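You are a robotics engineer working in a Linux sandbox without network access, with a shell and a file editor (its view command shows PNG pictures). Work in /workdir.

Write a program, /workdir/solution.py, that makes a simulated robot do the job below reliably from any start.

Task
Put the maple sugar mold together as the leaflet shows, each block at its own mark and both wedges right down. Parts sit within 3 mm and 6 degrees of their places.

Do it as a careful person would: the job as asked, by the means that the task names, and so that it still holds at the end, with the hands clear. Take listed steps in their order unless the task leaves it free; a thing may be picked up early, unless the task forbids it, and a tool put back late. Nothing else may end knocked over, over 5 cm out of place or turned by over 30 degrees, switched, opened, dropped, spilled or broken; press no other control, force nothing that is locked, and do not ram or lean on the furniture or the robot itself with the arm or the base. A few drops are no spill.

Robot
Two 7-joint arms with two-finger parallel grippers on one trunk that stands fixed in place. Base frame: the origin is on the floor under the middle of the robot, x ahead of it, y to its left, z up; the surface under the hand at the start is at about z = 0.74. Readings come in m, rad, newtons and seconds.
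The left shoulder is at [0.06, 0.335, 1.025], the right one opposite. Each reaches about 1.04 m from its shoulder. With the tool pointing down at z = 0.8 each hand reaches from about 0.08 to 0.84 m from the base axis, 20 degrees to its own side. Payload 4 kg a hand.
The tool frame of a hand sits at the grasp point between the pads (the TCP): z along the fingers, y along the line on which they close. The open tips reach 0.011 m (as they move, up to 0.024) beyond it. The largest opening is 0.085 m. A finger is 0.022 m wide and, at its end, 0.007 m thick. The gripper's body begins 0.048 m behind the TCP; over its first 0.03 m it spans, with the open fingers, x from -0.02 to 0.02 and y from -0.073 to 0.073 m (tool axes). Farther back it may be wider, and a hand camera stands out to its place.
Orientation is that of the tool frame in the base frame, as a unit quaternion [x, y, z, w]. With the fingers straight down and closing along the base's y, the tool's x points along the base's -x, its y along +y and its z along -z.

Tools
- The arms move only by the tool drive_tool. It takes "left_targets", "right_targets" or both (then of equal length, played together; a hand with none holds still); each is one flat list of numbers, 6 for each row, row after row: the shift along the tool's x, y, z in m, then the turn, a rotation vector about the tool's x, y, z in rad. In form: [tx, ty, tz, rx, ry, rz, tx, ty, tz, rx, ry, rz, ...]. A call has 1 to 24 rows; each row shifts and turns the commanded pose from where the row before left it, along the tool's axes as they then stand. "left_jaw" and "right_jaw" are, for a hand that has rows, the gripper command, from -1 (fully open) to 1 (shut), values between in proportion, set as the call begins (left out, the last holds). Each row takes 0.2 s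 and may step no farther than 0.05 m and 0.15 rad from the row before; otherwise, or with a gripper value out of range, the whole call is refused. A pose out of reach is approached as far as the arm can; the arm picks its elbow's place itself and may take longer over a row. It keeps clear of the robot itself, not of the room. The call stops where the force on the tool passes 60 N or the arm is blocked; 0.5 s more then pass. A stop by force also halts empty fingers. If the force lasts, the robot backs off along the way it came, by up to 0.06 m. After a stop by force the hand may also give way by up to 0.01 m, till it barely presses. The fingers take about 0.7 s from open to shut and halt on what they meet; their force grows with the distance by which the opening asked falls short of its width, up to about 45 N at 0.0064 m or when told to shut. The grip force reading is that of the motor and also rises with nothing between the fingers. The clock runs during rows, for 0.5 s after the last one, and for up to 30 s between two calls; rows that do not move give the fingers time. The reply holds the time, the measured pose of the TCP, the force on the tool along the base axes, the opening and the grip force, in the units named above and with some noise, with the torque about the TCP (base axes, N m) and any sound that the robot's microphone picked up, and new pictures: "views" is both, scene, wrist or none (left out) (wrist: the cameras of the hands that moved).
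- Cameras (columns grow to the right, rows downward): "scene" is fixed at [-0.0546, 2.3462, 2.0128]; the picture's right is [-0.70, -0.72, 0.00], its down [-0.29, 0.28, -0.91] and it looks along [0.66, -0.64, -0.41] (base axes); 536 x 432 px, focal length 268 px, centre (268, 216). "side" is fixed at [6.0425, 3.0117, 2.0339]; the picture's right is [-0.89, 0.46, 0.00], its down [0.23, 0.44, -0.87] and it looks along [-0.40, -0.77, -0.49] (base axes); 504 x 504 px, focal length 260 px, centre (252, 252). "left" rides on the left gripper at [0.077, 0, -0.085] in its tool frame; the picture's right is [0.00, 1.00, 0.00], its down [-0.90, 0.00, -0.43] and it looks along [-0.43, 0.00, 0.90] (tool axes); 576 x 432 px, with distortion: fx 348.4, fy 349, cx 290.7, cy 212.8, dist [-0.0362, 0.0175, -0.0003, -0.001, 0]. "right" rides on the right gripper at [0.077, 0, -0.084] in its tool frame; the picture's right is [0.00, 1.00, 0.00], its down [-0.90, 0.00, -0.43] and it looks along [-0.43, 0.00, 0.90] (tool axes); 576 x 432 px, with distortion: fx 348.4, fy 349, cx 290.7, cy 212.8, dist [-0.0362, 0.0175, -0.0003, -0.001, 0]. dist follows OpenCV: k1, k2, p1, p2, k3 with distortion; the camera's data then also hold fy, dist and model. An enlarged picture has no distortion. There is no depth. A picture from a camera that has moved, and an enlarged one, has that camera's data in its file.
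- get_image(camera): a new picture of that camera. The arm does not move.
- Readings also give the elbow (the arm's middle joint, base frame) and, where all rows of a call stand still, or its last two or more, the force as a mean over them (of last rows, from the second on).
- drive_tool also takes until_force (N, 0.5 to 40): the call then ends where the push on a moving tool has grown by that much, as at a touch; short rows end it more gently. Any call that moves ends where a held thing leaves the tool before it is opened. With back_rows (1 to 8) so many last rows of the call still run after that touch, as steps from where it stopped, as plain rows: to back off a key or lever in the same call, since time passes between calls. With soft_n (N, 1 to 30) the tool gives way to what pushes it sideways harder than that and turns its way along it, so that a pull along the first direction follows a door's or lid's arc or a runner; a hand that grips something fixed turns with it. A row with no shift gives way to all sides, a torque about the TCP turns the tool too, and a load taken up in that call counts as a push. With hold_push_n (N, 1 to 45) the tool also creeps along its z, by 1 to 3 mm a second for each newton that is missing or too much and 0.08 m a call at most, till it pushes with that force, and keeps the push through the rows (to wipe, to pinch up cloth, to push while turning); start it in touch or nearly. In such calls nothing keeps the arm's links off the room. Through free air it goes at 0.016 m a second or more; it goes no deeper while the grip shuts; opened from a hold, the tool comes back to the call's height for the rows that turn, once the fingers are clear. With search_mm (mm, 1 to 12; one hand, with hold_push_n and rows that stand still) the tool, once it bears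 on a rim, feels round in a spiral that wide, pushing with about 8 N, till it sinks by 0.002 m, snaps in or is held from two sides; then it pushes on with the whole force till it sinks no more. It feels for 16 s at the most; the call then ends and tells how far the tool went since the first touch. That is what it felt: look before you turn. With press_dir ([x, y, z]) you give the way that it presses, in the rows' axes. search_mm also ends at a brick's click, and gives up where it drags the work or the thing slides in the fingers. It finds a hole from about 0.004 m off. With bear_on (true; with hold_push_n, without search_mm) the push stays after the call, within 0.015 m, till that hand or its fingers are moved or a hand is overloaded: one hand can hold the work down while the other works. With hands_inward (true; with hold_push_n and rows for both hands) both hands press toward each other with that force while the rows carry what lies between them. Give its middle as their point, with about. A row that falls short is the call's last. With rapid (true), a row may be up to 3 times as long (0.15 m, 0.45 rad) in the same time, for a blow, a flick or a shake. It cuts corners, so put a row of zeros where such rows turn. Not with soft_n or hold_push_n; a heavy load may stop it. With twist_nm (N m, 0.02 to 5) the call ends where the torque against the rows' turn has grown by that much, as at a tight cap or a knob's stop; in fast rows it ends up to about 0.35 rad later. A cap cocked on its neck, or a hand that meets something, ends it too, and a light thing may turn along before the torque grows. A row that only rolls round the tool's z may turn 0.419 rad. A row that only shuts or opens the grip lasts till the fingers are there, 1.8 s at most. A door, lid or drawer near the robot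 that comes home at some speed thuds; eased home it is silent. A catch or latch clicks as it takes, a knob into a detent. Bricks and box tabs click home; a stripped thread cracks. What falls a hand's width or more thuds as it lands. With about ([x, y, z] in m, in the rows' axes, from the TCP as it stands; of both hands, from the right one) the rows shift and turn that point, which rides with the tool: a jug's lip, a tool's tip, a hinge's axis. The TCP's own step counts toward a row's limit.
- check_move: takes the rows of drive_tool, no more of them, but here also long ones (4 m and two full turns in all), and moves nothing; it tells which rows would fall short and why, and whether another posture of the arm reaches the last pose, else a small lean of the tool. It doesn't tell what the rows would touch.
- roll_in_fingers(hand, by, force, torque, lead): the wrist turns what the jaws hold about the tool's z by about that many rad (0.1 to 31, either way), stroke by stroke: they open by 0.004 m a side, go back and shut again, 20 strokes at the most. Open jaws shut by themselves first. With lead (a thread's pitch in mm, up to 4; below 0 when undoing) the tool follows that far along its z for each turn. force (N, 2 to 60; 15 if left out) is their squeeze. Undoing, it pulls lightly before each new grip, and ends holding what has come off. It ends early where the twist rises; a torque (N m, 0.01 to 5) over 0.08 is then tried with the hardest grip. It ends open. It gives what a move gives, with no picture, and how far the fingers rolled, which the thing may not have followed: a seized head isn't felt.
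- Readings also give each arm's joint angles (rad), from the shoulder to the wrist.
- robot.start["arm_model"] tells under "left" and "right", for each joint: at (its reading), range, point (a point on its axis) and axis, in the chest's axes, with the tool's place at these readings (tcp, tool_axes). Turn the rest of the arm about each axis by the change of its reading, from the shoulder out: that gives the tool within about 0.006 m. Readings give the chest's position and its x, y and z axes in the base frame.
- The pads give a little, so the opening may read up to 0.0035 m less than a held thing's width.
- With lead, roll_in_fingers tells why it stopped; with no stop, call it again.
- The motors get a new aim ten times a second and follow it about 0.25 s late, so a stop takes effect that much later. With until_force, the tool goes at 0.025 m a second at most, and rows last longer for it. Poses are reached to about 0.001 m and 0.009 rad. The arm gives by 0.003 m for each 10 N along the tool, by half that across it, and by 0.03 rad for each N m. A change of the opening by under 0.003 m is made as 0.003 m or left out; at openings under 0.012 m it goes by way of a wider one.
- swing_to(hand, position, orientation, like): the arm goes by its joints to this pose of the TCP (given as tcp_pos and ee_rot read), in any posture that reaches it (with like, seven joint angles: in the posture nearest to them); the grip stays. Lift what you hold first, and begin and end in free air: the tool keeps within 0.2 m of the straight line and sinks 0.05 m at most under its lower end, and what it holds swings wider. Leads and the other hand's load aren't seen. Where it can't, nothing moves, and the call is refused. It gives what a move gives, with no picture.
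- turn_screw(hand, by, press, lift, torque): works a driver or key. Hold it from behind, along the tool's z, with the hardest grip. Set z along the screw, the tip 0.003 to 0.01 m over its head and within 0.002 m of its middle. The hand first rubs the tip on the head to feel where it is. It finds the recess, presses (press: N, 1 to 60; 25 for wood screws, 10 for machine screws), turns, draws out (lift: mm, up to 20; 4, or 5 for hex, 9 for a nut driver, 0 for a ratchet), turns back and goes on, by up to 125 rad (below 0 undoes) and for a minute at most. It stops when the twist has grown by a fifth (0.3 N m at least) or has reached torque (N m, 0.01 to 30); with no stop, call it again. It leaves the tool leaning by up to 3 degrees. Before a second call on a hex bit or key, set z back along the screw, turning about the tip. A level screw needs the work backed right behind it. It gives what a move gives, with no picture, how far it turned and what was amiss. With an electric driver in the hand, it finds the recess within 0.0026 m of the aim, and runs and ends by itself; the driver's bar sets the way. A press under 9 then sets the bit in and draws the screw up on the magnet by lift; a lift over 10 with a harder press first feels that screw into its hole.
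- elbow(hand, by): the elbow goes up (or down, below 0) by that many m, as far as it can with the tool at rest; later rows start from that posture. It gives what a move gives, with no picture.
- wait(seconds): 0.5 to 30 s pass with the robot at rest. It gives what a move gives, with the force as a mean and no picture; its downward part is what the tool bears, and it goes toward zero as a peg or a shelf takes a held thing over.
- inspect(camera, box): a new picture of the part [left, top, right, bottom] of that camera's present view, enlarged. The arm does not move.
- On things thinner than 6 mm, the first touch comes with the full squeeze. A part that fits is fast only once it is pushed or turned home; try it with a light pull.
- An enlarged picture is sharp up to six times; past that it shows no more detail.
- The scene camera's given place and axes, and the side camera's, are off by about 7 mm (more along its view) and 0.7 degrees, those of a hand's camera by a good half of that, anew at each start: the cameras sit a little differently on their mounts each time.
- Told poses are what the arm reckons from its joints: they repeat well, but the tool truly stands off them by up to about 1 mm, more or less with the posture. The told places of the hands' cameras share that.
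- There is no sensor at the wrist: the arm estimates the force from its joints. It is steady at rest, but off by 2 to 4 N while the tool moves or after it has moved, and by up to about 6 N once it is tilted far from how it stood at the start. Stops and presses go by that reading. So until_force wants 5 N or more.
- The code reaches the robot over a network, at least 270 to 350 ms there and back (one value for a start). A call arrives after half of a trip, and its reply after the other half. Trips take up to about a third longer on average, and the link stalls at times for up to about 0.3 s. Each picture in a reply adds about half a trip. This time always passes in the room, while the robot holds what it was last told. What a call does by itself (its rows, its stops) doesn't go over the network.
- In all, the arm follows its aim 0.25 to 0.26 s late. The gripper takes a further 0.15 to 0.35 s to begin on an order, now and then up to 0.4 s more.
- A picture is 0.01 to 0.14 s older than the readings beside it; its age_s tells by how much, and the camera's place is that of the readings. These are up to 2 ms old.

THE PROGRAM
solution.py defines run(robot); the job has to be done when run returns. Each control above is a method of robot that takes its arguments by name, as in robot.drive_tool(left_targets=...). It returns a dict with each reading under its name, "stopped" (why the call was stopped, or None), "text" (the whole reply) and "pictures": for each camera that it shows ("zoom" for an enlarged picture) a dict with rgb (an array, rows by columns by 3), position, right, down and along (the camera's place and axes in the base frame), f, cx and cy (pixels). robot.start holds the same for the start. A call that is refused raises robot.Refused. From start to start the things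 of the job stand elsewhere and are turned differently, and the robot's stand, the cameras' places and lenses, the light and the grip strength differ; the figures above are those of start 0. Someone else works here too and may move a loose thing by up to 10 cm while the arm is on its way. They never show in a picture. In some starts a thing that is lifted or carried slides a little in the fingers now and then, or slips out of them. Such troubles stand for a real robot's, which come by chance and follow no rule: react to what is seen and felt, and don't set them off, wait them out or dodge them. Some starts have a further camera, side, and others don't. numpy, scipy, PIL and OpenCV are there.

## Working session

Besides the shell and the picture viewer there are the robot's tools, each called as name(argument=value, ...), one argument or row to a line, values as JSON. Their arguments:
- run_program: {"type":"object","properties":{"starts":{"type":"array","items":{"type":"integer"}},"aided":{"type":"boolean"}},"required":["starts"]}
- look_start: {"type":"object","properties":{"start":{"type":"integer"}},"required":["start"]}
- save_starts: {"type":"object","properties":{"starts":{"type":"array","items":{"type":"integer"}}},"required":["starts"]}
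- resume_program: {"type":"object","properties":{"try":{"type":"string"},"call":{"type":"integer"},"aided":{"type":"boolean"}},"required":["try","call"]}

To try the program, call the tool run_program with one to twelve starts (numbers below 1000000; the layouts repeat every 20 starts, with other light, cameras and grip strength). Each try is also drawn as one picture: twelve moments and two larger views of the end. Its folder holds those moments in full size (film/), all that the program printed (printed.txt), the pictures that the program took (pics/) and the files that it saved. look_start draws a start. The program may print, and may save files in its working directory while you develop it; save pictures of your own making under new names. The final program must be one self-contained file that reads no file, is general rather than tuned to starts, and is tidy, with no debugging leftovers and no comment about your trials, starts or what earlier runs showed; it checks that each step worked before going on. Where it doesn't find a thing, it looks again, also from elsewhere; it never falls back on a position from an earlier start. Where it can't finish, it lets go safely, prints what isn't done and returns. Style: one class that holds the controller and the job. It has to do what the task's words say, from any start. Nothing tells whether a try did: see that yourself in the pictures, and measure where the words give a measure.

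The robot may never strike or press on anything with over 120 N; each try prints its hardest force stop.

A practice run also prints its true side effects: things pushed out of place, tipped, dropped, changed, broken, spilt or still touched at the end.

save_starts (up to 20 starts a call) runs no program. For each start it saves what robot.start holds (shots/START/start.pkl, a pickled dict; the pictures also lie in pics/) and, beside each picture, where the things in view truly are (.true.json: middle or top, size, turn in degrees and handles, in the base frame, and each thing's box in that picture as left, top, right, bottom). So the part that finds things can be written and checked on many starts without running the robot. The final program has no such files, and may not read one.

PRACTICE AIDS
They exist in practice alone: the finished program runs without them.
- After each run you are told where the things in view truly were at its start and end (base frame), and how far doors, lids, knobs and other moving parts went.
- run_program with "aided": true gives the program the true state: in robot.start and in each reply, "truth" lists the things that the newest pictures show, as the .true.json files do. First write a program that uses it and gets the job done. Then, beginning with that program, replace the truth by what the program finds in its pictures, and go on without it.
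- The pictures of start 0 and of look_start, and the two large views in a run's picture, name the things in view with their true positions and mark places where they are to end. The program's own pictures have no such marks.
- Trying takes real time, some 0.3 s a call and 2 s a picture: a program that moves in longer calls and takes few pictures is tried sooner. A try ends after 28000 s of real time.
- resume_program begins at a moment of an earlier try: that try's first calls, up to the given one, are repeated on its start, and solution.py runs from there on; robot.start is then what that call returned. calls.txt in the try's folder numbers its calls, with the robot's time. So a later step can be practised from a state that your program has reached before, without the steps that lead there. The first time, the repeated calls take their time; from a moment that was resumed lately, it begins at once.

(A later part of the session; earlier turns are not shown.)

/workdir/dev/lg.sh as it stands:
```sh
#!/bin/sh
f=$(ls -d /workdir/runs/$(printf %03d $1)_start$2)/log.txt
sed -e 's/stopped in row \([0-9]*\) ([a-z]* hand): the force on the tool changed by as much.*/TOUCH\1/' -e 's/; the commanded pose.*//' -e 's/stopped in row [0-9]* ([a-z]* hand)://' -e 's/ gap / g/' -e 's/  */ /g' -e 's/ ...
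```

```bash
cd /workdir && dev/lg.sh 15 2 > /tmp/l2.txt; grep -n -E "^(SAID|SEATED|CHOOSE|PASS|HAND_OVER|PUT_DOWN|CHECKPOINT|RECOVER|SURVEY)" /tmp/l2.txt | awk -F: '$1>250' | cut -c1-170 | head -120
```

```text
259:SEATED marked-edge side [-0.19 -0.23 -0.34] [-0.14 -0.14 -0.02]
260:CHECKPOINT 202
261:CHOOSE side left ['plain-edge side'] cost 0.51 tip [0. 0. 21.5] dir [0. 0. -1.] w 18 [40. 28.] lean [1. 0.] of 800 0.0s
274:CHECKPOINT 215
275:CHOOSE side left ['plain-edge side'] cost 0.00 tip [0.36 -0.35 34.27] dir [-0.01 -0. -1. ] w 18 [28.] lean [1.] of 1 0.0s
302:SEATED plain-edge side [0.9 -0.94 -2.23] [1.24 -0.2 -0.45]
303:CHECKPOINT 234
305:CHOOSE divider right ['divider after the tree'] cost 0.79 tip [0. 0. 36.5] dir [0. -0. -1.] w 8 [30. 18.] lean [0. 0.] of 7496 0.4s
318:CHECKPOINT 248
319:CHOOSE divider right ['divider after the tree'] cost 0.00 tip [-0.71 0.39 37.09] dir [-0. 0. -1.] w 8 [18.] lean [0.] of 6 0.0s
341:SEATED divider after the tree [-0.05 -0.39 -1.08] [0.04 0.11 -0.56]
342:CHECKPOINT 264
343:CHOOSE divider right ['divider after the heart'] cost 0.79 tip [0. 0. 36.5] dir [0. -0. -1.] w 8 [30. 18.] lean [0. 0.] of 3422 0.0s
356:CHECKPOINT 277
357:CHOOSE divider right ['divider after the heart'] cost 0.00 tip [-0.59 0.32 36.13] dir [0.01 0.01 -1. ] w 8 [18.] lean [0.] of 4 0.0s
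379:SEATED divider after the heart [-0.45 -0.09 -0.74] [0.19 0.19 -0.48]
380:CHECKPOINT 293
381:CHOOSE divider right ['divider after the star'] cost 0.84 tip [0. 0. 36.5] dir [0. -0. -1.] w 8 [30. 18.] lean [0. 0.] of 948 0.0s
394:CHECKPOINT 306
395:CHOOSE divider right ['divider after the star'] cost 0.04 tip [0.58 0.24 36.94] dir [-0.01 -0. -1. ] w 8 [18.] lean [0.] of 2 0.0s
417:SEATED divider after the star [-0.55 -0.69 -1.18] [-0.31 -0.15 -0.6 ]
418:CHECKPOINT 322
421:CHOOSE yoke left ['tree-end yoke'] cost 1.85 tip [0. -42. 36.5] dir [0. -0. -1.] w 22 [44. 32.] lean [5. 0.] of 1106 3.2s
436:CHECKPOINT 339
437:CHOOSE yoke left ['tree-end yoke'] cost 0.42 tip [0.49 -41.71 35.72] dir [-0. -0. -1.] w 22 [32.] lean [0.] of 2 0.0s
464:SEATED tree-end yoke [-0.47 0.78 0.37] [-0.1 0.87 0.6 ]
465:CHECKPOINT 358
466:CHOOSE none of 0 0.0s
467:PASS 0.5s yoke left [] cost 2.49 tip [3.5 18. 35. ] dir [1. 0. 0.] w 18 [26.] lean [0.] 
470:CHOOSE yoke left [] cost 2.49 tip [3.5 18. 35. ] dir [1. 0. 0.] w 18 [26.] lean [0.] of 1 0.0s
481:SAID Setback: the yoke slipped out of the left hand.
483:CHECKPOINT 369
484:RECOVER
496:CHECKPOINT 381
497:CHOOSE none of 0 0.0s
498:PASS 0.4s yoke left [] cost 2.71 tip [3.5 18. 35. ] dir [1. 0. 0.] w 18 [26.] lean [0.] 
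501:CHOOSE yoke left [] cost 2.71 tip [3.5 18. 35. ] dir [1. 0. 0.] w 18 [26.] lean [0.] of 1 0.0s
515:CHECKPOINT 395
516:CHOOSE none of 0 0.0s
517:PASS 0.1s yoke left [] cost 0.30 tip [3.32 17.98 35.48] dir [1. -0. 0.01] w 18 [] lean [] 
520:HAND_OVER
538:CHECKPOINT 412
539:CHOOSE yoke right ['star-end yoke'] cost 1.18 tip [-0.42 -42.33 34.82] dir [0. -0.01 -1. ] w 22 [32.] lean [0.] of 1 0.0s
566:SEATED star-end yoke [-3.75 1.96 -4.64] [-2.39 3.85 0.55]
567:CHECKPOINT 431
569:CHOOSE wedge left ['tree-end wedge'] cost 1.34 tip [0. -0. 46.5] dir [0. -0. -1.] w 22 [44. 32.] lean [0. 0.] of 2756 0.2s
582:CHECKPOINT 445
583:CHOOSE wedge left ['tree-end wedge'] cost 0.00 tip [-0.45 -0.86 48.5 ] dir [0.02 0. -1. ] w 22 [32.] lean [1.] of 4 0.0s
609:SAID Setback: the tree-end wedge does not sit right.
611:CHECKPOINT 463
612:RECOVER
622:SEATED tree-end wedge [-0.1 -2.05 0.47] [0.02 -1.47 0.64]
625:CHECKPOINT 475
627:CHOOSE wedge left ['star-end wedge'] cost 1.54 tip [0. -0. 43.5] dir [0. -0. -1.] w 22 [44. 32.] lean [3. 3.] of 856 0.0s
640:CHECKPOINT 489
641:CHOOSE wedge left ['star-end wedge'] cost 0.47 tip [0.45 0.31 43.91] dir [-0.01 -0.01 -1. ] w 22 [32.] lean [2.] of 2 0.0s
697:SAID Setback: the star-end wedge does not sit right.
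699:CHECKPOINT 527
700:RECOVER
711:CHECKPOINT 538
713:CHOOSE wedge right ['star-end wedge'] cost 7.63 tip [0. -0.28 48.72] dir [0. -0.71 -0.71] w 22 [44. 32.] lean [40. 43.] of 92 0.1s
727:CHECKPOINT 553
728:CHOOSE wedge right ['star-end wedge'] cost 4.19 tip [-0.77 -0.09 48.32] dir [0.01 -0.71 -0.7 ] w 22 [32.] lean [43.] of 2 0.0s
786:SAID Setback: the star-end wedge does not go in.
788:CHECKPOINT 591
789:RECOVER
800:CHECKPOINT 603
802:CHOOSE wedge right ['star-end wedge'] cost 2.88 tip [-0.32 7.86 46.1 ] dir [0.01 0.48 -0.88] w 22 [32.] lean [27.] of 2 0.0s
863:SAID Setback: the star-end wedge does not go in.
865:CHECKPOINT 645
866:RECOVER
878:CHECKPOINT 658
879:PUT_DOWN
881:CHOOSE wedge right [] cost 2.28 tip [0.48 -5.99 43.03] dir [-0.02 -0.19 -0.98] w 22 [34.] lean [11.] of 179 0.1s
887:CHECKPOINT 665
888:RECOVER
899:CHECKPOINT 676
900:CHOOSE none of 184 0.4s
901:PASS 2.5s none
902:CHOOSE wedge right [] cost 3.85 tip [0. -1.43 49.38] dir [0. 0.97 -0.26] w 22 [44.] lean [12.] of 282 0.2s
914:SAID Setback: the wedge slipped out of the right hand.
916:CHECKPOINT 688
917:RECOVER
928:CHECKPOINT 699
929:CHOOSE none of 136 0.2s
930:PASS 2.5s none
931:CHOOSE none of 258 0.2s
932:SAID Setback: the wedge cannot be gripped where it lies.
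934:CHECKPOINT 699
935:RECOVER
946:CHECKPOINT 710
947:CHOOSE none of 184 0.2s
948:PASS 2.5s none
949:CHOOSE wedge right [] cost 4.94 tip [0. 5.06 44.99] dir [0. -0.87 -0.5 ] w 22 [44.] lean [26.] of 282 0.2s
963:CHECKPOINT 724
964:CHOOSE none of 0 0.0s
965:PASS 0.4s none
966:PUT_DOWN
970:CHOOSE wedge right [] cost 4.56 tip [-0.34 6.19 47.96] dir [-0.04 -0.87 -0.49] w 22 [34.] lean [30.] of 152 0.0s
975:CHECKPOINT 732
976:RECOVER
987:CHECKPOINT 743
988:CHOOSE none of 92 0.1s
989:PASS 2.6s none
990:CHOOSE wedge right [] cost 2.62 tip [0. -0.5 48.87] dir [0. -0.97 -0.26] w 22 [36.] lean [14.] of 162 0.0s
1003:CHECKPOINT 756
1004:CHOOSE none of 0 0.0s
1005:PASS 0.5s none
1006:PUT_DOWN
1007:CHOOSE wedge right [] cost 4.71 tip [-0.39 -3.05 48.11] dir [0.01 -0.97 -0.25] w 22 [34.] lean [15.] of 168 0.1s
1012:CHECKPOINT 761
1013:RECOVER
1025:CHECKPOINT 773
1026:CHOOSE none of 184 0.4s
1027:PASS 2.7s none
1028:CHOOSE wedge right [] cost 1.71 tip [0. -0.5 49. ] dir [0. -1. 0.] w 22 [44.] lean [6.] of 294 0.0s
1042:CHECKPOINT 787
1043:CHOOSE none of 0 0.0s
1044:PASS 0.4s none
1045:PUT_DOWN
```

```bash
cd /workdir && sed -n 436,464p /tmp/l2.txt; echo ...; sed -n 515,700p /tmp/l2.txt | cut -c1-150
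```

```text
CHECKPOINT 339
CHOOSE yoke left ['tree-end yoke'] cost 0.42 tip [0.49 -41.71 35.72] dir [-0. -0. -1.] w 22 [32.] lean [0.] of 2 0.0s
 drive t570 l 21 err [0.07 -0.66 -0.07 -0.07 0.06 0.39] F [-2.7 2.8 -1.7] g22.1 q7 0.8 
 pic 83 left
 see yoke 0.89 170 n1 [0.12 0.43 -0.35 0.76 -0.16 -0.05]
 see base 0.82 856 n3 [-0.45 1.01 -1.13 -0.09 -0.06 0.1 ]
 offset [-0.25 1.08 43.73] [0.01 1.7 45.39]
 drive t574 l 2 err [-0.09 0.14 -0.09 0.06 -0.12 -0.11] F [-2. -1.7 0.9] g22.1 q7 0.8 
 pic 84 left
 see yoke 0.89 169 n1 [0.06 -0.08 0.08 0.07 -0.13 -0.04]
 see base 0.78 889 n3 [-0.12 0.33 0.14 0.04 -0. 0.03]
 offset [-0.34 0.78 30.56] [0.33 0.93 30.82]
 drive t576 l 1 err [0.04 -0.41 0.75 0.08 -0.22 -0.2 ] F [-1.9 -1.9 1. ] g22.1 q7 0.8 
 drive t580 l 11 err [-0.06 -0.19 0.55 0.08 -0.22 -0.2 ] F [-4.5 -0.3 0. ] g22.1 q7 0.8 uf10 
 pic 85 left
 see yoke 0.89 169 n1 [-0.02 -0.03 0.05 -0.07 -0.14 -0.16]
 see base 0.80 589 n3 [-0.15 -0.1 -0.14 0.08 0.05 0.02]
 offset [-0.2 0.4 10.56] [0.8 0.56 10.76]
 drive t582 l 1 err [-0.28 -0.35 0.53 -0.06 0.13 0.19] F [-1.4 2. -1. ] g22.1 q7 0.8 
 drive t585 l 8 err [0.33 -0.66 5.13 -0.14 0.05 0.19] F [-3.1 0.6 7.8] g22.1 q7 0.8 uf10 
 pic 86 left
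 see yoke 0.90 170 n1 [0.02 -0.17 0.21 -0.2 -0.01 0.08]
 see base 0.80 519 n3 [0.17 0.42 0.47 0.03 0.04 -0.05]
 offset [-0.6 0.86 -0.09] [0.06 1.24 0.78]
 drive t589 l 1 err [0. 0. -0.1 0.08 0.08 -0. ] F [-1.9 -0.3 2.1] g32.0 q7 0.8 
 drive t591 l 5 err [-1.21 0.32 -4.39 -0. -0. 0. ] F [-0.9 -0.1 0.7] g32.0 q7 0.8 
 pic 87 left
 see base 0.82 1049 n3 [-0.06 -0.43 -0.5 -0.12 -0.08 0.08]
SEATED tree-end yoke [-0.47 0.78 0.37] [-0.1 0.87 0.6 ]
...
CHECKPOINT 395
CHOOSE none of 0 0.0s
PASS 0.1s yoke left [] cost 0.30 tip [3.32 17.98 35.48] dir [1. -0. 0.01] w 18 [] lean [] 
 -> yoke right ['star-end yoke'] cost 2.76 tip [0. -42. 34.5] dir [0. -0. -1.] w 22 [32.] lean [0.] 
 at [0.49 0.06 0.82] [array([-0.1 , -0.8 , -0.59]), array([0.02, 0.59, -0.8 ])]
HAND_OVER
 drive t671 l 19 err [0.22 0.03 0.83 -0.1 -0.09 0.07] F [0.2 -1.7 1.3] g18.0 q7 -0.2 
 pic 96 left
 see yoke 0.78 236 n11 [0. 0.09 0.02 0.3 -0.22 0.11]
 drive t677 r 15 err [-0.73 0.84 0.17 0.15 -0.14 0.13] F [-3.9 0.9 -3.2] g37.7 q7 2.7 
 pic 97 right
 see yoke 0.98 280 n3 [1.02 -0.08 -0.24 -0.07 0.2 0.13]
 drive t680 r 4 err [-0.43 0.01 -0.46 0.1 -0.2 0.04] F [-3.9 1.3 -1.3] g37.7 q7 2.7 
 pic 98 right
 see yoke 0.96 277 n1 [0.18 -0.32 0.23 -0.06 0.02 -0.01]
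 drive t683 r 1 err [-0.63 0.25 -0.35 0.3 -0.23 0.05] F [-4. 1.3 -1.3] g37.7 q7 2.7 
 drive t685 r 8 err [-0.5 0.44 0.01 -0.04 0.15 0.06] F [-3.7 1.1 -2.4] g37.7 q7 2.7 uf9 
 drive t687 r 1 err [-0.2 0.05 0.21 -0.04 0.01 0.01] F [-3.8 1.3 -2.4] g22.1 q7 2.7 
 drive t688 l 1 err [0.18 -0.08 0.56 0.08 -0.08 0.05] F [-2.2 -1.1 1.7] g29.9 q7 -0.2 
 drive t690 l 6 err [-0.26 -0.64 0.3 -0. -0. -0. ] F [0.3 -3.4 1.5] g29.9 q7 -0.2 
 drive t696 l 23 err [-0.8 -0.2 -0.2 0.16 -0.03 0.15] F [-0.7 -0.9 0.4] g29.9 q7 1.2 
 pic 99 right
 see yoke 0.92 229 n1 [0.13 -0.37 -0.28 -0.03 -0.18 -0.25]
CHECKPOINT 412
CHOOSE yoke right ['star-end yoke'] cost 1.18 tip [-0.42 -42.33 34.82] dir [0. -0.01 -1. ] w 22 [32.] lean [0.] of 1 0.0s
 drive t703 r 18 err [-0.79 -0.05 0.25 -0.2 -0.17 0.28] F [-0.4 2.5 -1.9] g22.1 q7 0.9 
 pic 100 right
 see yoke 0.85 229 n1 [0.06 0.18 0.45 -0.29 -0.02 0.03]
 see base 0.85 882 n3 [-0.45 0.69 2.33 0.09 0.01 -0.18]
 offset [-0.83 0.93 42.24] [0.45 1.58 43.59]
 drive t706 r 1 err [-0.01 -0.39 -0.11 -0.01 -0.13 -0.05] F [0.2 2.2 -2.1] g22.1 q7 0.9 
 pic 101 right
 see yoke 0.89 229 n1 [-0.05 -0.08 0.07 -0.1 0.07 -0. ]
 see base 0.86 747 n3 [0.02 -0.09 -0.12 -0.04 -0. -0.04]
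 offset [-0.2 0.46 31.44] [-0.1 0.58 31.75]
 drive t709 r 1 err [-0.05 0.07 0.2 -0.07 -0.08 -0.08] F [0.3 2.4 -2.2] g22.1 q7 0.9 
 drive t712 r 11 err [-0.45 0.27 0.1 -0.07 -0.08 -0.08] F [0.2 2.1 -1.9] g22.1 q7 0.9 uf10 
 pic 102 right
 see yoke 0.90 229 n1 [-0.01 0.05 -0.08 0.06 0.01 -0.04]
 see base 0.84 576 n3 [-0.03 0.2 -0.19 0.01 -0.02 -0.01]
 offset [0.09 0.35 10.76] [0.26 0.44 10.95]
 drive t715 r 1 err [-0.14 0.36 0.7 -0.18 -0.21 -0.11] F [0.1 1.5 -1.4] g22.1 q7 0.9 
 drive t717 r 8 err [-0.35 0.96 2.9 -0.58 -0.13 -0.11] F [-1.2 1.4 2.1] g22.1 q7 0.9 uf10 
 pic 103 right
 see yoke 0.85 220 n1 [0.03 -2.34 2.14 -2.51 -0.17 -0.08]
 see base 0.83 477 n3 [0.04 0.02 -0.24 -0. -0.03 -0.03]
 offset [0.07 -0.38 -2.28] [0.49 2.22 4.59]
 drive t721 r 1 err [-0.38 0.67 2.02 -0.55 -0.02 -0.09] F [-0.7 1.4 -1.6] g32.0 q7 0.9 
 drive t723 r 6 err [-0.12 -0.59 0. 0.08 -0.08 0. ] F [-3.4 0.2 -2.3] g32.0 q7 0.9 
 pic 104 right
 see base 0.81 1249 n3 [0.18 -0.31 0.37 0. 0.03 0.07]
SEATED star-end yoke [-3.75 1.96 -4.64] [-2.39 3.85 0.55]
CHECKPOINT 431
 drive t729 r 13 err [1.3 -0.4 -1.3 0.35 0.31 0.2 ] F [-0.9 -0.5 -2.4] g32.0 q7 2.3 
CHOOSE wedge left ['tree-end wedge'] cost 1.34 tip [0. -0. 46.5] dir [0. -0. -1.] w 22 [44. 32.] lean [0. 0.] of 2756 0.2s
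 drive t733 l 16 err [-0.1 0.03 -0.71 -0.01 0.13 0.06] F [-2.5 0.6 0.4] g43.9 q7 -0.7 
 pic 105 left
 see wedge 0.91 108 n2 [0.17 0.45 -0.29 -0.4 -0.17 -0.73]
 drive t737 l 4 err [-0.36 -0.84 -0.02 -0.3 0.18 -0.13] F [-1.4 0. 1.6] g43.9 q7 -0.7 
 pic 106 left
 see wedge 0.93 112 n1 [0.04 -0.16 0.11 0.09 0.08 -0.19]
 drive t739 l 1 err [-0.54 -0.42 -0.03 -0.38 0.11 0.06] F [-1.3 -0.1 1.6] g43.9 q7 -0.7 
 drive t742 l 8 err [-0.05 -0.31 0.17 0.19 0.1 0.06] F [-1.5 0.1 1.3] g43.9 q7 -0.7 uf9 
 drive t743 l 1 err [-0.04 -0.34 0.54 0.15 0.08 0.05] F [-1.5 0.2 1.4] g22.1 q7 -0.7 
 drive t745 l 5 err [0.07 -0.38 0.33 0.12 0.07 0.04] F [-0.7 -0.9 0.3] g22.1 q7 -0.7 
 pic 107 left
 see wedge 0.85 162 n1 [-0.87 -0.27 -1.43 -0.67 -0.1 0.04]
CHECKPOINT 445
CHOOSE wedge left ['tree-end wedge'] cost 0.00 tip [-0.45 -0.86 48.5 ] dir [0.02 0. -1. ] w 22 [32.] lean [1.] of 4 0.0s
 drive t751 l 14 err [-1.09 -0.93 -0.21 -0.05 -0.08 -0.06] F [-0.5 0.9 0.7] g22.1 q7 0.6 
 pic 108 left
 see wedge 0.70 168 n11 [0.11 -11.79 -1.58 -17.55 -0.11 0.35]
 see base 0.82 1399 n2 [0.18 -0.67 -2.51 -0.06 0.03 0.15]
 offset [0.74 -5.71 54.2 ] [1.1 12.09 59.64]
 drive t755 l 7 err [0.14 0.44 -0.16 0.27 -0.27 0.09] F [0.7 1.8 0.2] g22.1 q7 0.7 
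 pic 109 left
 see wedge 0.86 163 n11 [0.11 12.83 2.79 17.06 0.13 -0.64]
 see base 0.87 882 n2 [-0.02 0.69 0.33 0.07 0. 0.03]
 offset [-0.26 -12.92 42.92] [-0.1 4.57 48.12]
 drive t760 l 7 err [-0.08 -0.16 0.44 -0.23 -0.06 0.21] F [-0.8 0. -1.5] g22.1 q7 0.5 
 drive t765 l 24 err [0.34 -0.98 19.78 -0.07 -0.06 0.2 ] F [-0.9 -0.2 0.7] g22.1 q7 0.5 uf25 TOUCH24
 pic 110 left
 see wedge 0.70 108 n11 [-2.05 -12.35 1.98 -16.04 2.5 2.53]
 see base 0.84 1093 n2 [0.17 -0.55 -0.08 -0.09 -0.03 -0. ]
 offset [-0.43 -4.96 15.23] [2.01 11.96 20.74]
 drive t772 l 1 err [1.3 2.8 -21.4 -0.56 0.08 -0.98] F [-1.9 0.5 2.4] g22.1 q7 0.5 SEARCH it sank and bears again, or is held from two sides
 pic 111 left
 see wedge 0.86 36 n11 [0.51 6. -1.27 7.46 0.6 1.36]
 see base 0.79 882 n2 [0.24 0. 0.51 0.09 0.09 -0.16]
 offset [-2.02 -6.78 -5.95] [1.14 3.65 -2.42]
 drive t775 l 1 err [0.1 0. 0. -0.08 0.08 0.16] F [-2.2 0.3 1.6] g31.6 q7 0.5 
 drive t777 l 5 err [-0.09 0.33 -0.2 0.08 -0.08 0. ] F [-1.5 -0.7 1.4] g31.6 q7 0.6 
 pic 112 left
 see base 0.82 1420 n2 [-0.34 0.01 -0.75 -0.05 -0.04 -0.03]
SAID Setback: the tree-end wedge does not sit right.
 at set_in:1485 < deliver:1410 < advance:1560 < build:1571
CHECKPOINT 463
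RECOVER
 drive t783 l 15 err [-0.9 0.3 -0.5 -0.03 -0.16 0.31] F [1.3 0.4 0.6] g31.6 q7 1.2 
 drive t789 r 24 err [0.3 1.06 -1.74 0.05 0.27 -0.12] F [-0.9 -0.9 -1.3] g85.3 q7 -1.1 
 drive t790 r 5 err [-0.45 0.82 -1.77 -0.02 0.33 0.25] F [-1.8 -0.3 -3. ] g85.3 q7 -1.7 
 pic 113 right
 drive t795 r 11 err [-0.03 1.13 -1.02 -0. 0.47 0.27] F [-1.4 -1. -1.4] g85.3 q7 -2.8 
 pic 114 right
 drive t803 r 24 err [-0.02 0.71 0.89 0.22 -0.14 0.34] F [-2.5 1.8 -0.2] g85.3 q7 0.0 
 drive t807 r 18 err [-0.41 0.44 0.33 0.1 -0.02 0.11] F [-2.1 -0.9 -0.9] g85.3 q7 2.0 
 pic 115 right
SEATED tree-end wedge [-0.1 -2.05 0.47] [0.02 -1.47 0.64]
STOCK 3s missing {} lost False table 0.7402
 + wedge [597.37 -15.25 804.29] [179. -0. -0.] tree-end wedge
CHECKPOINT 475
 drive t815 r 14 err [0.3 -0.3 -0.7 0.29 0.22 0.1 ] F [-1.4 0.4 -1.5] g85.3 q7 2.3 
CHOOSE wedge left ['star-end wedge'] cost 1.54 tip [0. -0. 43.5] dir [0. -0. -1.] w 22 [44. 32.] lean [3. 3.] of 856 0.0s
 drive t820 l 17 err [-0.27 -0.32 -0.74 0.26 0.09 -0.06] F [-2. 1.4 0.3] g43.5 q7 -0.6 
 pic 116 left
 see wedge 0.92 102 n2 [-1.61 0.73 -2.72 0.05 0.64 -0.19]
 drive t823 l 4 err [-0.75 -0.83 -0.5 0.1 -0.2 0.12] F [-2.3 -0.9 2.1] g43.5 q7 -0.6 
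 pic 117 left
 see wedge 0.93 110 n1 [0.53 1.07 1.43 0.38 0.04 0.51]
 drive t826 l 1 err [0.07 -1.24 -0.15 0.06 0.34 0.06] F [-1.8 0. -0.4] g43.5 q7 -0.6 
 drive t828 l 8 err [-0.51 -0.71 -0.27 -0.06 0.33 -0.06] F [-2.2 -0.5 1.4] g43.5 q7 -0.6 uf9 
 drive t831 l 1 err [-0.01 0.23 -0.02 -0.04 0.15 -0.04] F [-1.7 0.1 1.1] g22.1 q7 -0.6 
 drive t833 l 6 err [0.09 -0.42 -0.11 -0.04 0.01 -0.03] F [0.3 -0.4 0.3] g22.1 q7 -0.6 
 pic 118 left
 see wedge 0.87 161 n1 [-0.2 -0.2 -0.48 -0.88 -0.39 -0.12]
CHECKPOINT 489
CHOOSE wedge left ['star-end wedge'] cost 0.47 tip [0.45 0.31 43.91] dir [-0.01 -0.01 -1. ] w 22 [32.] lean [2.] of 2 0.0s
 drive t838 l 14 err [-0.1 -1.02 0.33 -0.05 0.12 0. ] F [-1. 2.3 1. ] g22.1 q7 0.0 
 pic 119 left
 see wedge 0.75 161 n11 [0.05 0.19 1.1 1.16 -0.13 -0.25]
 see base 0.63 1453 n3 [0.97 -0.21 -0.2 -0.07 -0.12 -0.15]
 offset [1.06 0.7 59.67] [1.21 1.99 60.03]
 drive t842 l 2 err [-0.26 -0.33 0.38 0.04 -0.22 0.01] F [-1.6 -0.4 1.8] g22.1 q7 -0.0 
 pic 120 left
 see wedge 0.73 159 n11 [-0.12 0.18 0.03 0.25 0.35 -0.07]
 see base 0.63 1357 n3 [0.04 -0.17 0.35 -0. 0.02 0. ]
 offset [0.04 -0.02 45.23] [0.29 0.31 45.39]
 drive t846 l 1 err [-0.41 -0.34 0.12 -0.27 0.03 -0.08] F [-1. -1.8 -0.1] g22.1 q7 -0.0 
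 drive t848 l 24 err [0.47 -0.79 45.66 -0.19 0.11 -0.08] F [-2.9 0.4 3. ] g22.1 q7 -0.0 uf25 TOUCH8
 pic 121 left
 see wedge 0.74 155 n11 [0.06 1.15 0.45 1.55 0.02 0.05]
 see base 0.62 1351 n3 [-0.06 0.13 -0.02 -0.01 0. 0.05]
 offset [-0.14 -0.94 43.63] [0.05 0.47 44.03]
 drive t868 l 1 err [-2.6 3. -0.3 -0.41 -0.26 -0.64] F [-2.5 -2.6 10.2] g22.1 q7 0.0 SEARCH 
 pic 122 left
 see wedge 0.76 155 n11 [0.13 0.38 -0.06 0.51 -0.35 0.01]
 see base 0.58 1329 n3 [-0.01 0.25 0.42 0.02 -0.01 -0.18]
 offset [3.04 -2.79 42.69] [3.57 -1.1 43.25]
 drive t872 l 1 err [-0.89 2.48 -1.97 0.56 0.42 0.27] F [-2.3 -0.9 8.6] g22.1 q7 0.0 
 drive t873 l 1 err [-0.09 2.48 -1.87 0.64 0.34 0.27] F [-2.4 0.7 3.9] g22.1 q7 0.0 
 pic 123 left
 see wedge 0.75 154 n11 [-0.02 -0.1 -0.17 -0.28 -0.01 -0.03]
 see base 0.65 1324 n3 [0.07 -0.18 -0.57 -0.03 -0.05 0.11]
 offset [1.42 -3.42 43.37] [1.8 -2.92 43.61]
 drive t877 l 1 err [-0.84 2.3 -0.3 0.31 0.28 0.38] F [-3.8 2.6 9.1] g22.1 q7 0.0 
 drive t878 l 1 err [0.16 1.9 -0.5 0.31 0.12 0.55] F [-2.8 0.7 7.5] g22.1 q7 0.0 
 drive t883 l 24 err [1.58 -2.58 18.06 0.06 -0.29 0.4 ] F [-0.6 1.8 0.9] g22.1 q7 -0.0 uf25 TOUCH22
 pic 124 left
 see wedge 0.85 88 n101 [0. 30.64 12.7 40.36 -0.13 -0.78]
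 see base 0.58 1188 n3 [0.6 -0.36 -0.87 -0.01 -0.07 0.16]
 offset [-1.14 -28.19 12.8 ] [-0.98 11.33 30.13]
 drive t896 l 1 err [-0.3 5.1 -10.1 0.41 1.04 -0.29] F [-1. -0.9 3.5] g22.1 q7 0.0 SEARCH it sank and bears again, or is held from two sides
 pic 125 left
 see wedge 0.85 88 n1 [0.17 0.23 2.32 1.82 -0.97 0.94]
 see base 0.52 986 n3 [0.66 -2.17 0.02 0.03 0.09 0.78]
 offset [-0.91 -37.81 3.1 ] [-0.65 3.66 22.08]
 drive t902 l 16 err [-0.17 0.22 -0.19 -0.17 -0.1 -0.02] F [0.6 -1.9 2.2] g22.1 q7 0.1 
 pic 126 left
 see wedge 0.90 87 n11 [-0.37 -12.49 -6.86 -10.72 -0.11 -0.34]
 see base 0.67 1469 n3 [-0.63 -3.35 1.25 0.14 -0.01 1.37]
 offset [-0.58 -5.31 33.81] [-0.16 6.22 37.08]
 drive t906 l 5 err [-0.53 -0.02 0.59 -0. -0.23 -0.04] F [-1. -1.3 1.1] g22.1 q7 0.0 
 drive t912 l 24 err [-0.17 -1.48 5.02 -0.18 -0.41 -0.07] F [0.1 2.7 15.8] g22.1 q7 -0.1 uf25 
 drive t914 l 3 err [-0.18 -1.89 7.14 -0.49 -0.42 -0.07] F [-1.4 4.4 20.6] g22.1 q7 -0.1 uf25 
 pic 127 left
 see wedge 0.75 85 n11 [0.26 -6.26 1.82 -2.45 -0.1 0.02]
 see base 0.64 1149 n3 [0.63 -1.92 -0.11 -0.08 0.06 0.42]
 offset [-0.27 3.25 0.2 ] [0.12 6.23 1.07]
 drive t918 l 1 err [-0.2 -0.1 0. 0.08 0.08 -0.03] F [-0.1 1.2 1.9] g31.6 q7 -0.1 
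 drive t920 l 5 err [-0.42 0.28 -7.13 0.49 -0.02 -0.08] F [0.4 -0.4 1.3] g31.6 q7 0.1 
 pic 128 left
 see base 0.67 1807 n3 [-0.23 -0.08 0.29 0.05 -0.07 0.14]
SAID Setback: the star-end wedge does not sit right.
 at set_in:1485 < deliver:1410 < advance:1560 < build:1571
CHECKPOINT 527
RECOVER
```

```bash
cd /workdir && cat dev/show.py && python dev/show.py 15 2 102 103 104 104r
```

```text
# show.py run start [raw] n n n
exec(open('/workdir/dev/common.py').read())
r,s=map(int,sys.argv[1:3]); ims=[]
for a in sys.argv[3:]:
    v=runview(r,s,int(a.strip('r'))); k=1.3
    im=overlay(v,[] if 'r' in a else [(SHAPES[b[0]],b[1]) for b in v.bodies],k)[::-1,::-1].copy(); cv2.putText(im,a,(5,25),0,.8,(255,255,255),2); ims.append(im)
save(ims,min(3,len(ims)) if len(ims)!=4 else 2,'/workdir/pics/t.jpg',rot=False)
```

View /workdir/pics/t.jpg

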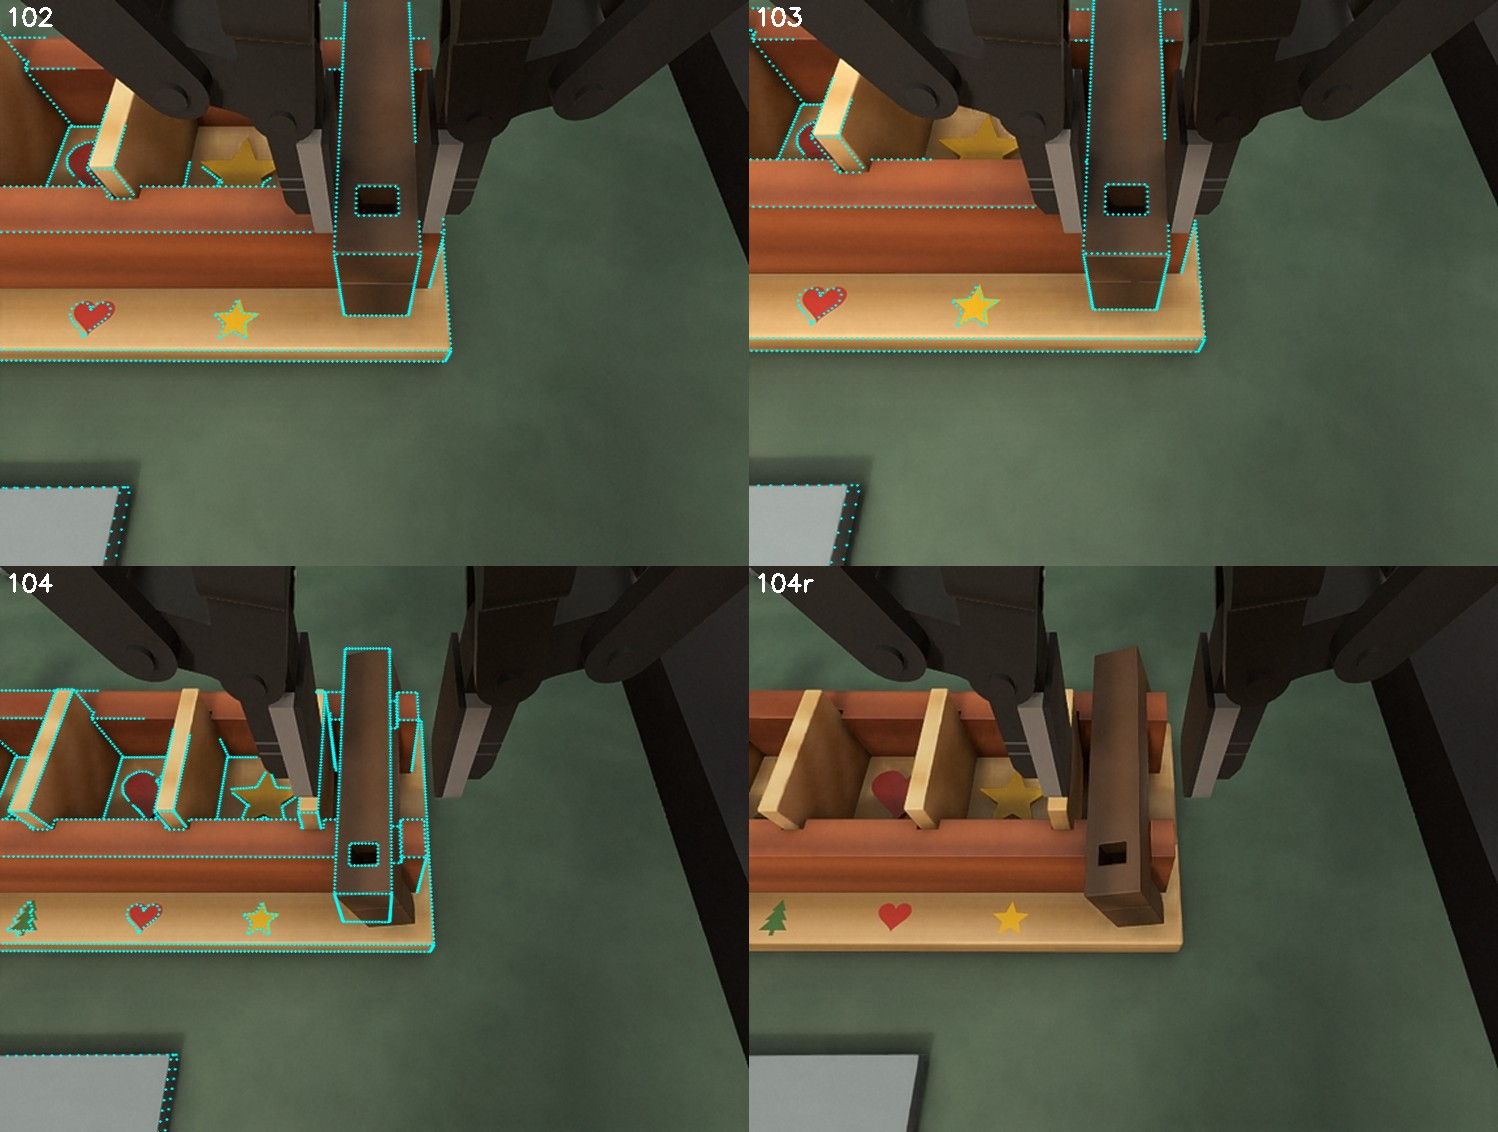

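```bash
cd /workdir && python dev/show.py 15 2 107 108 109 110 112r 112
```

```text
(no output)
```

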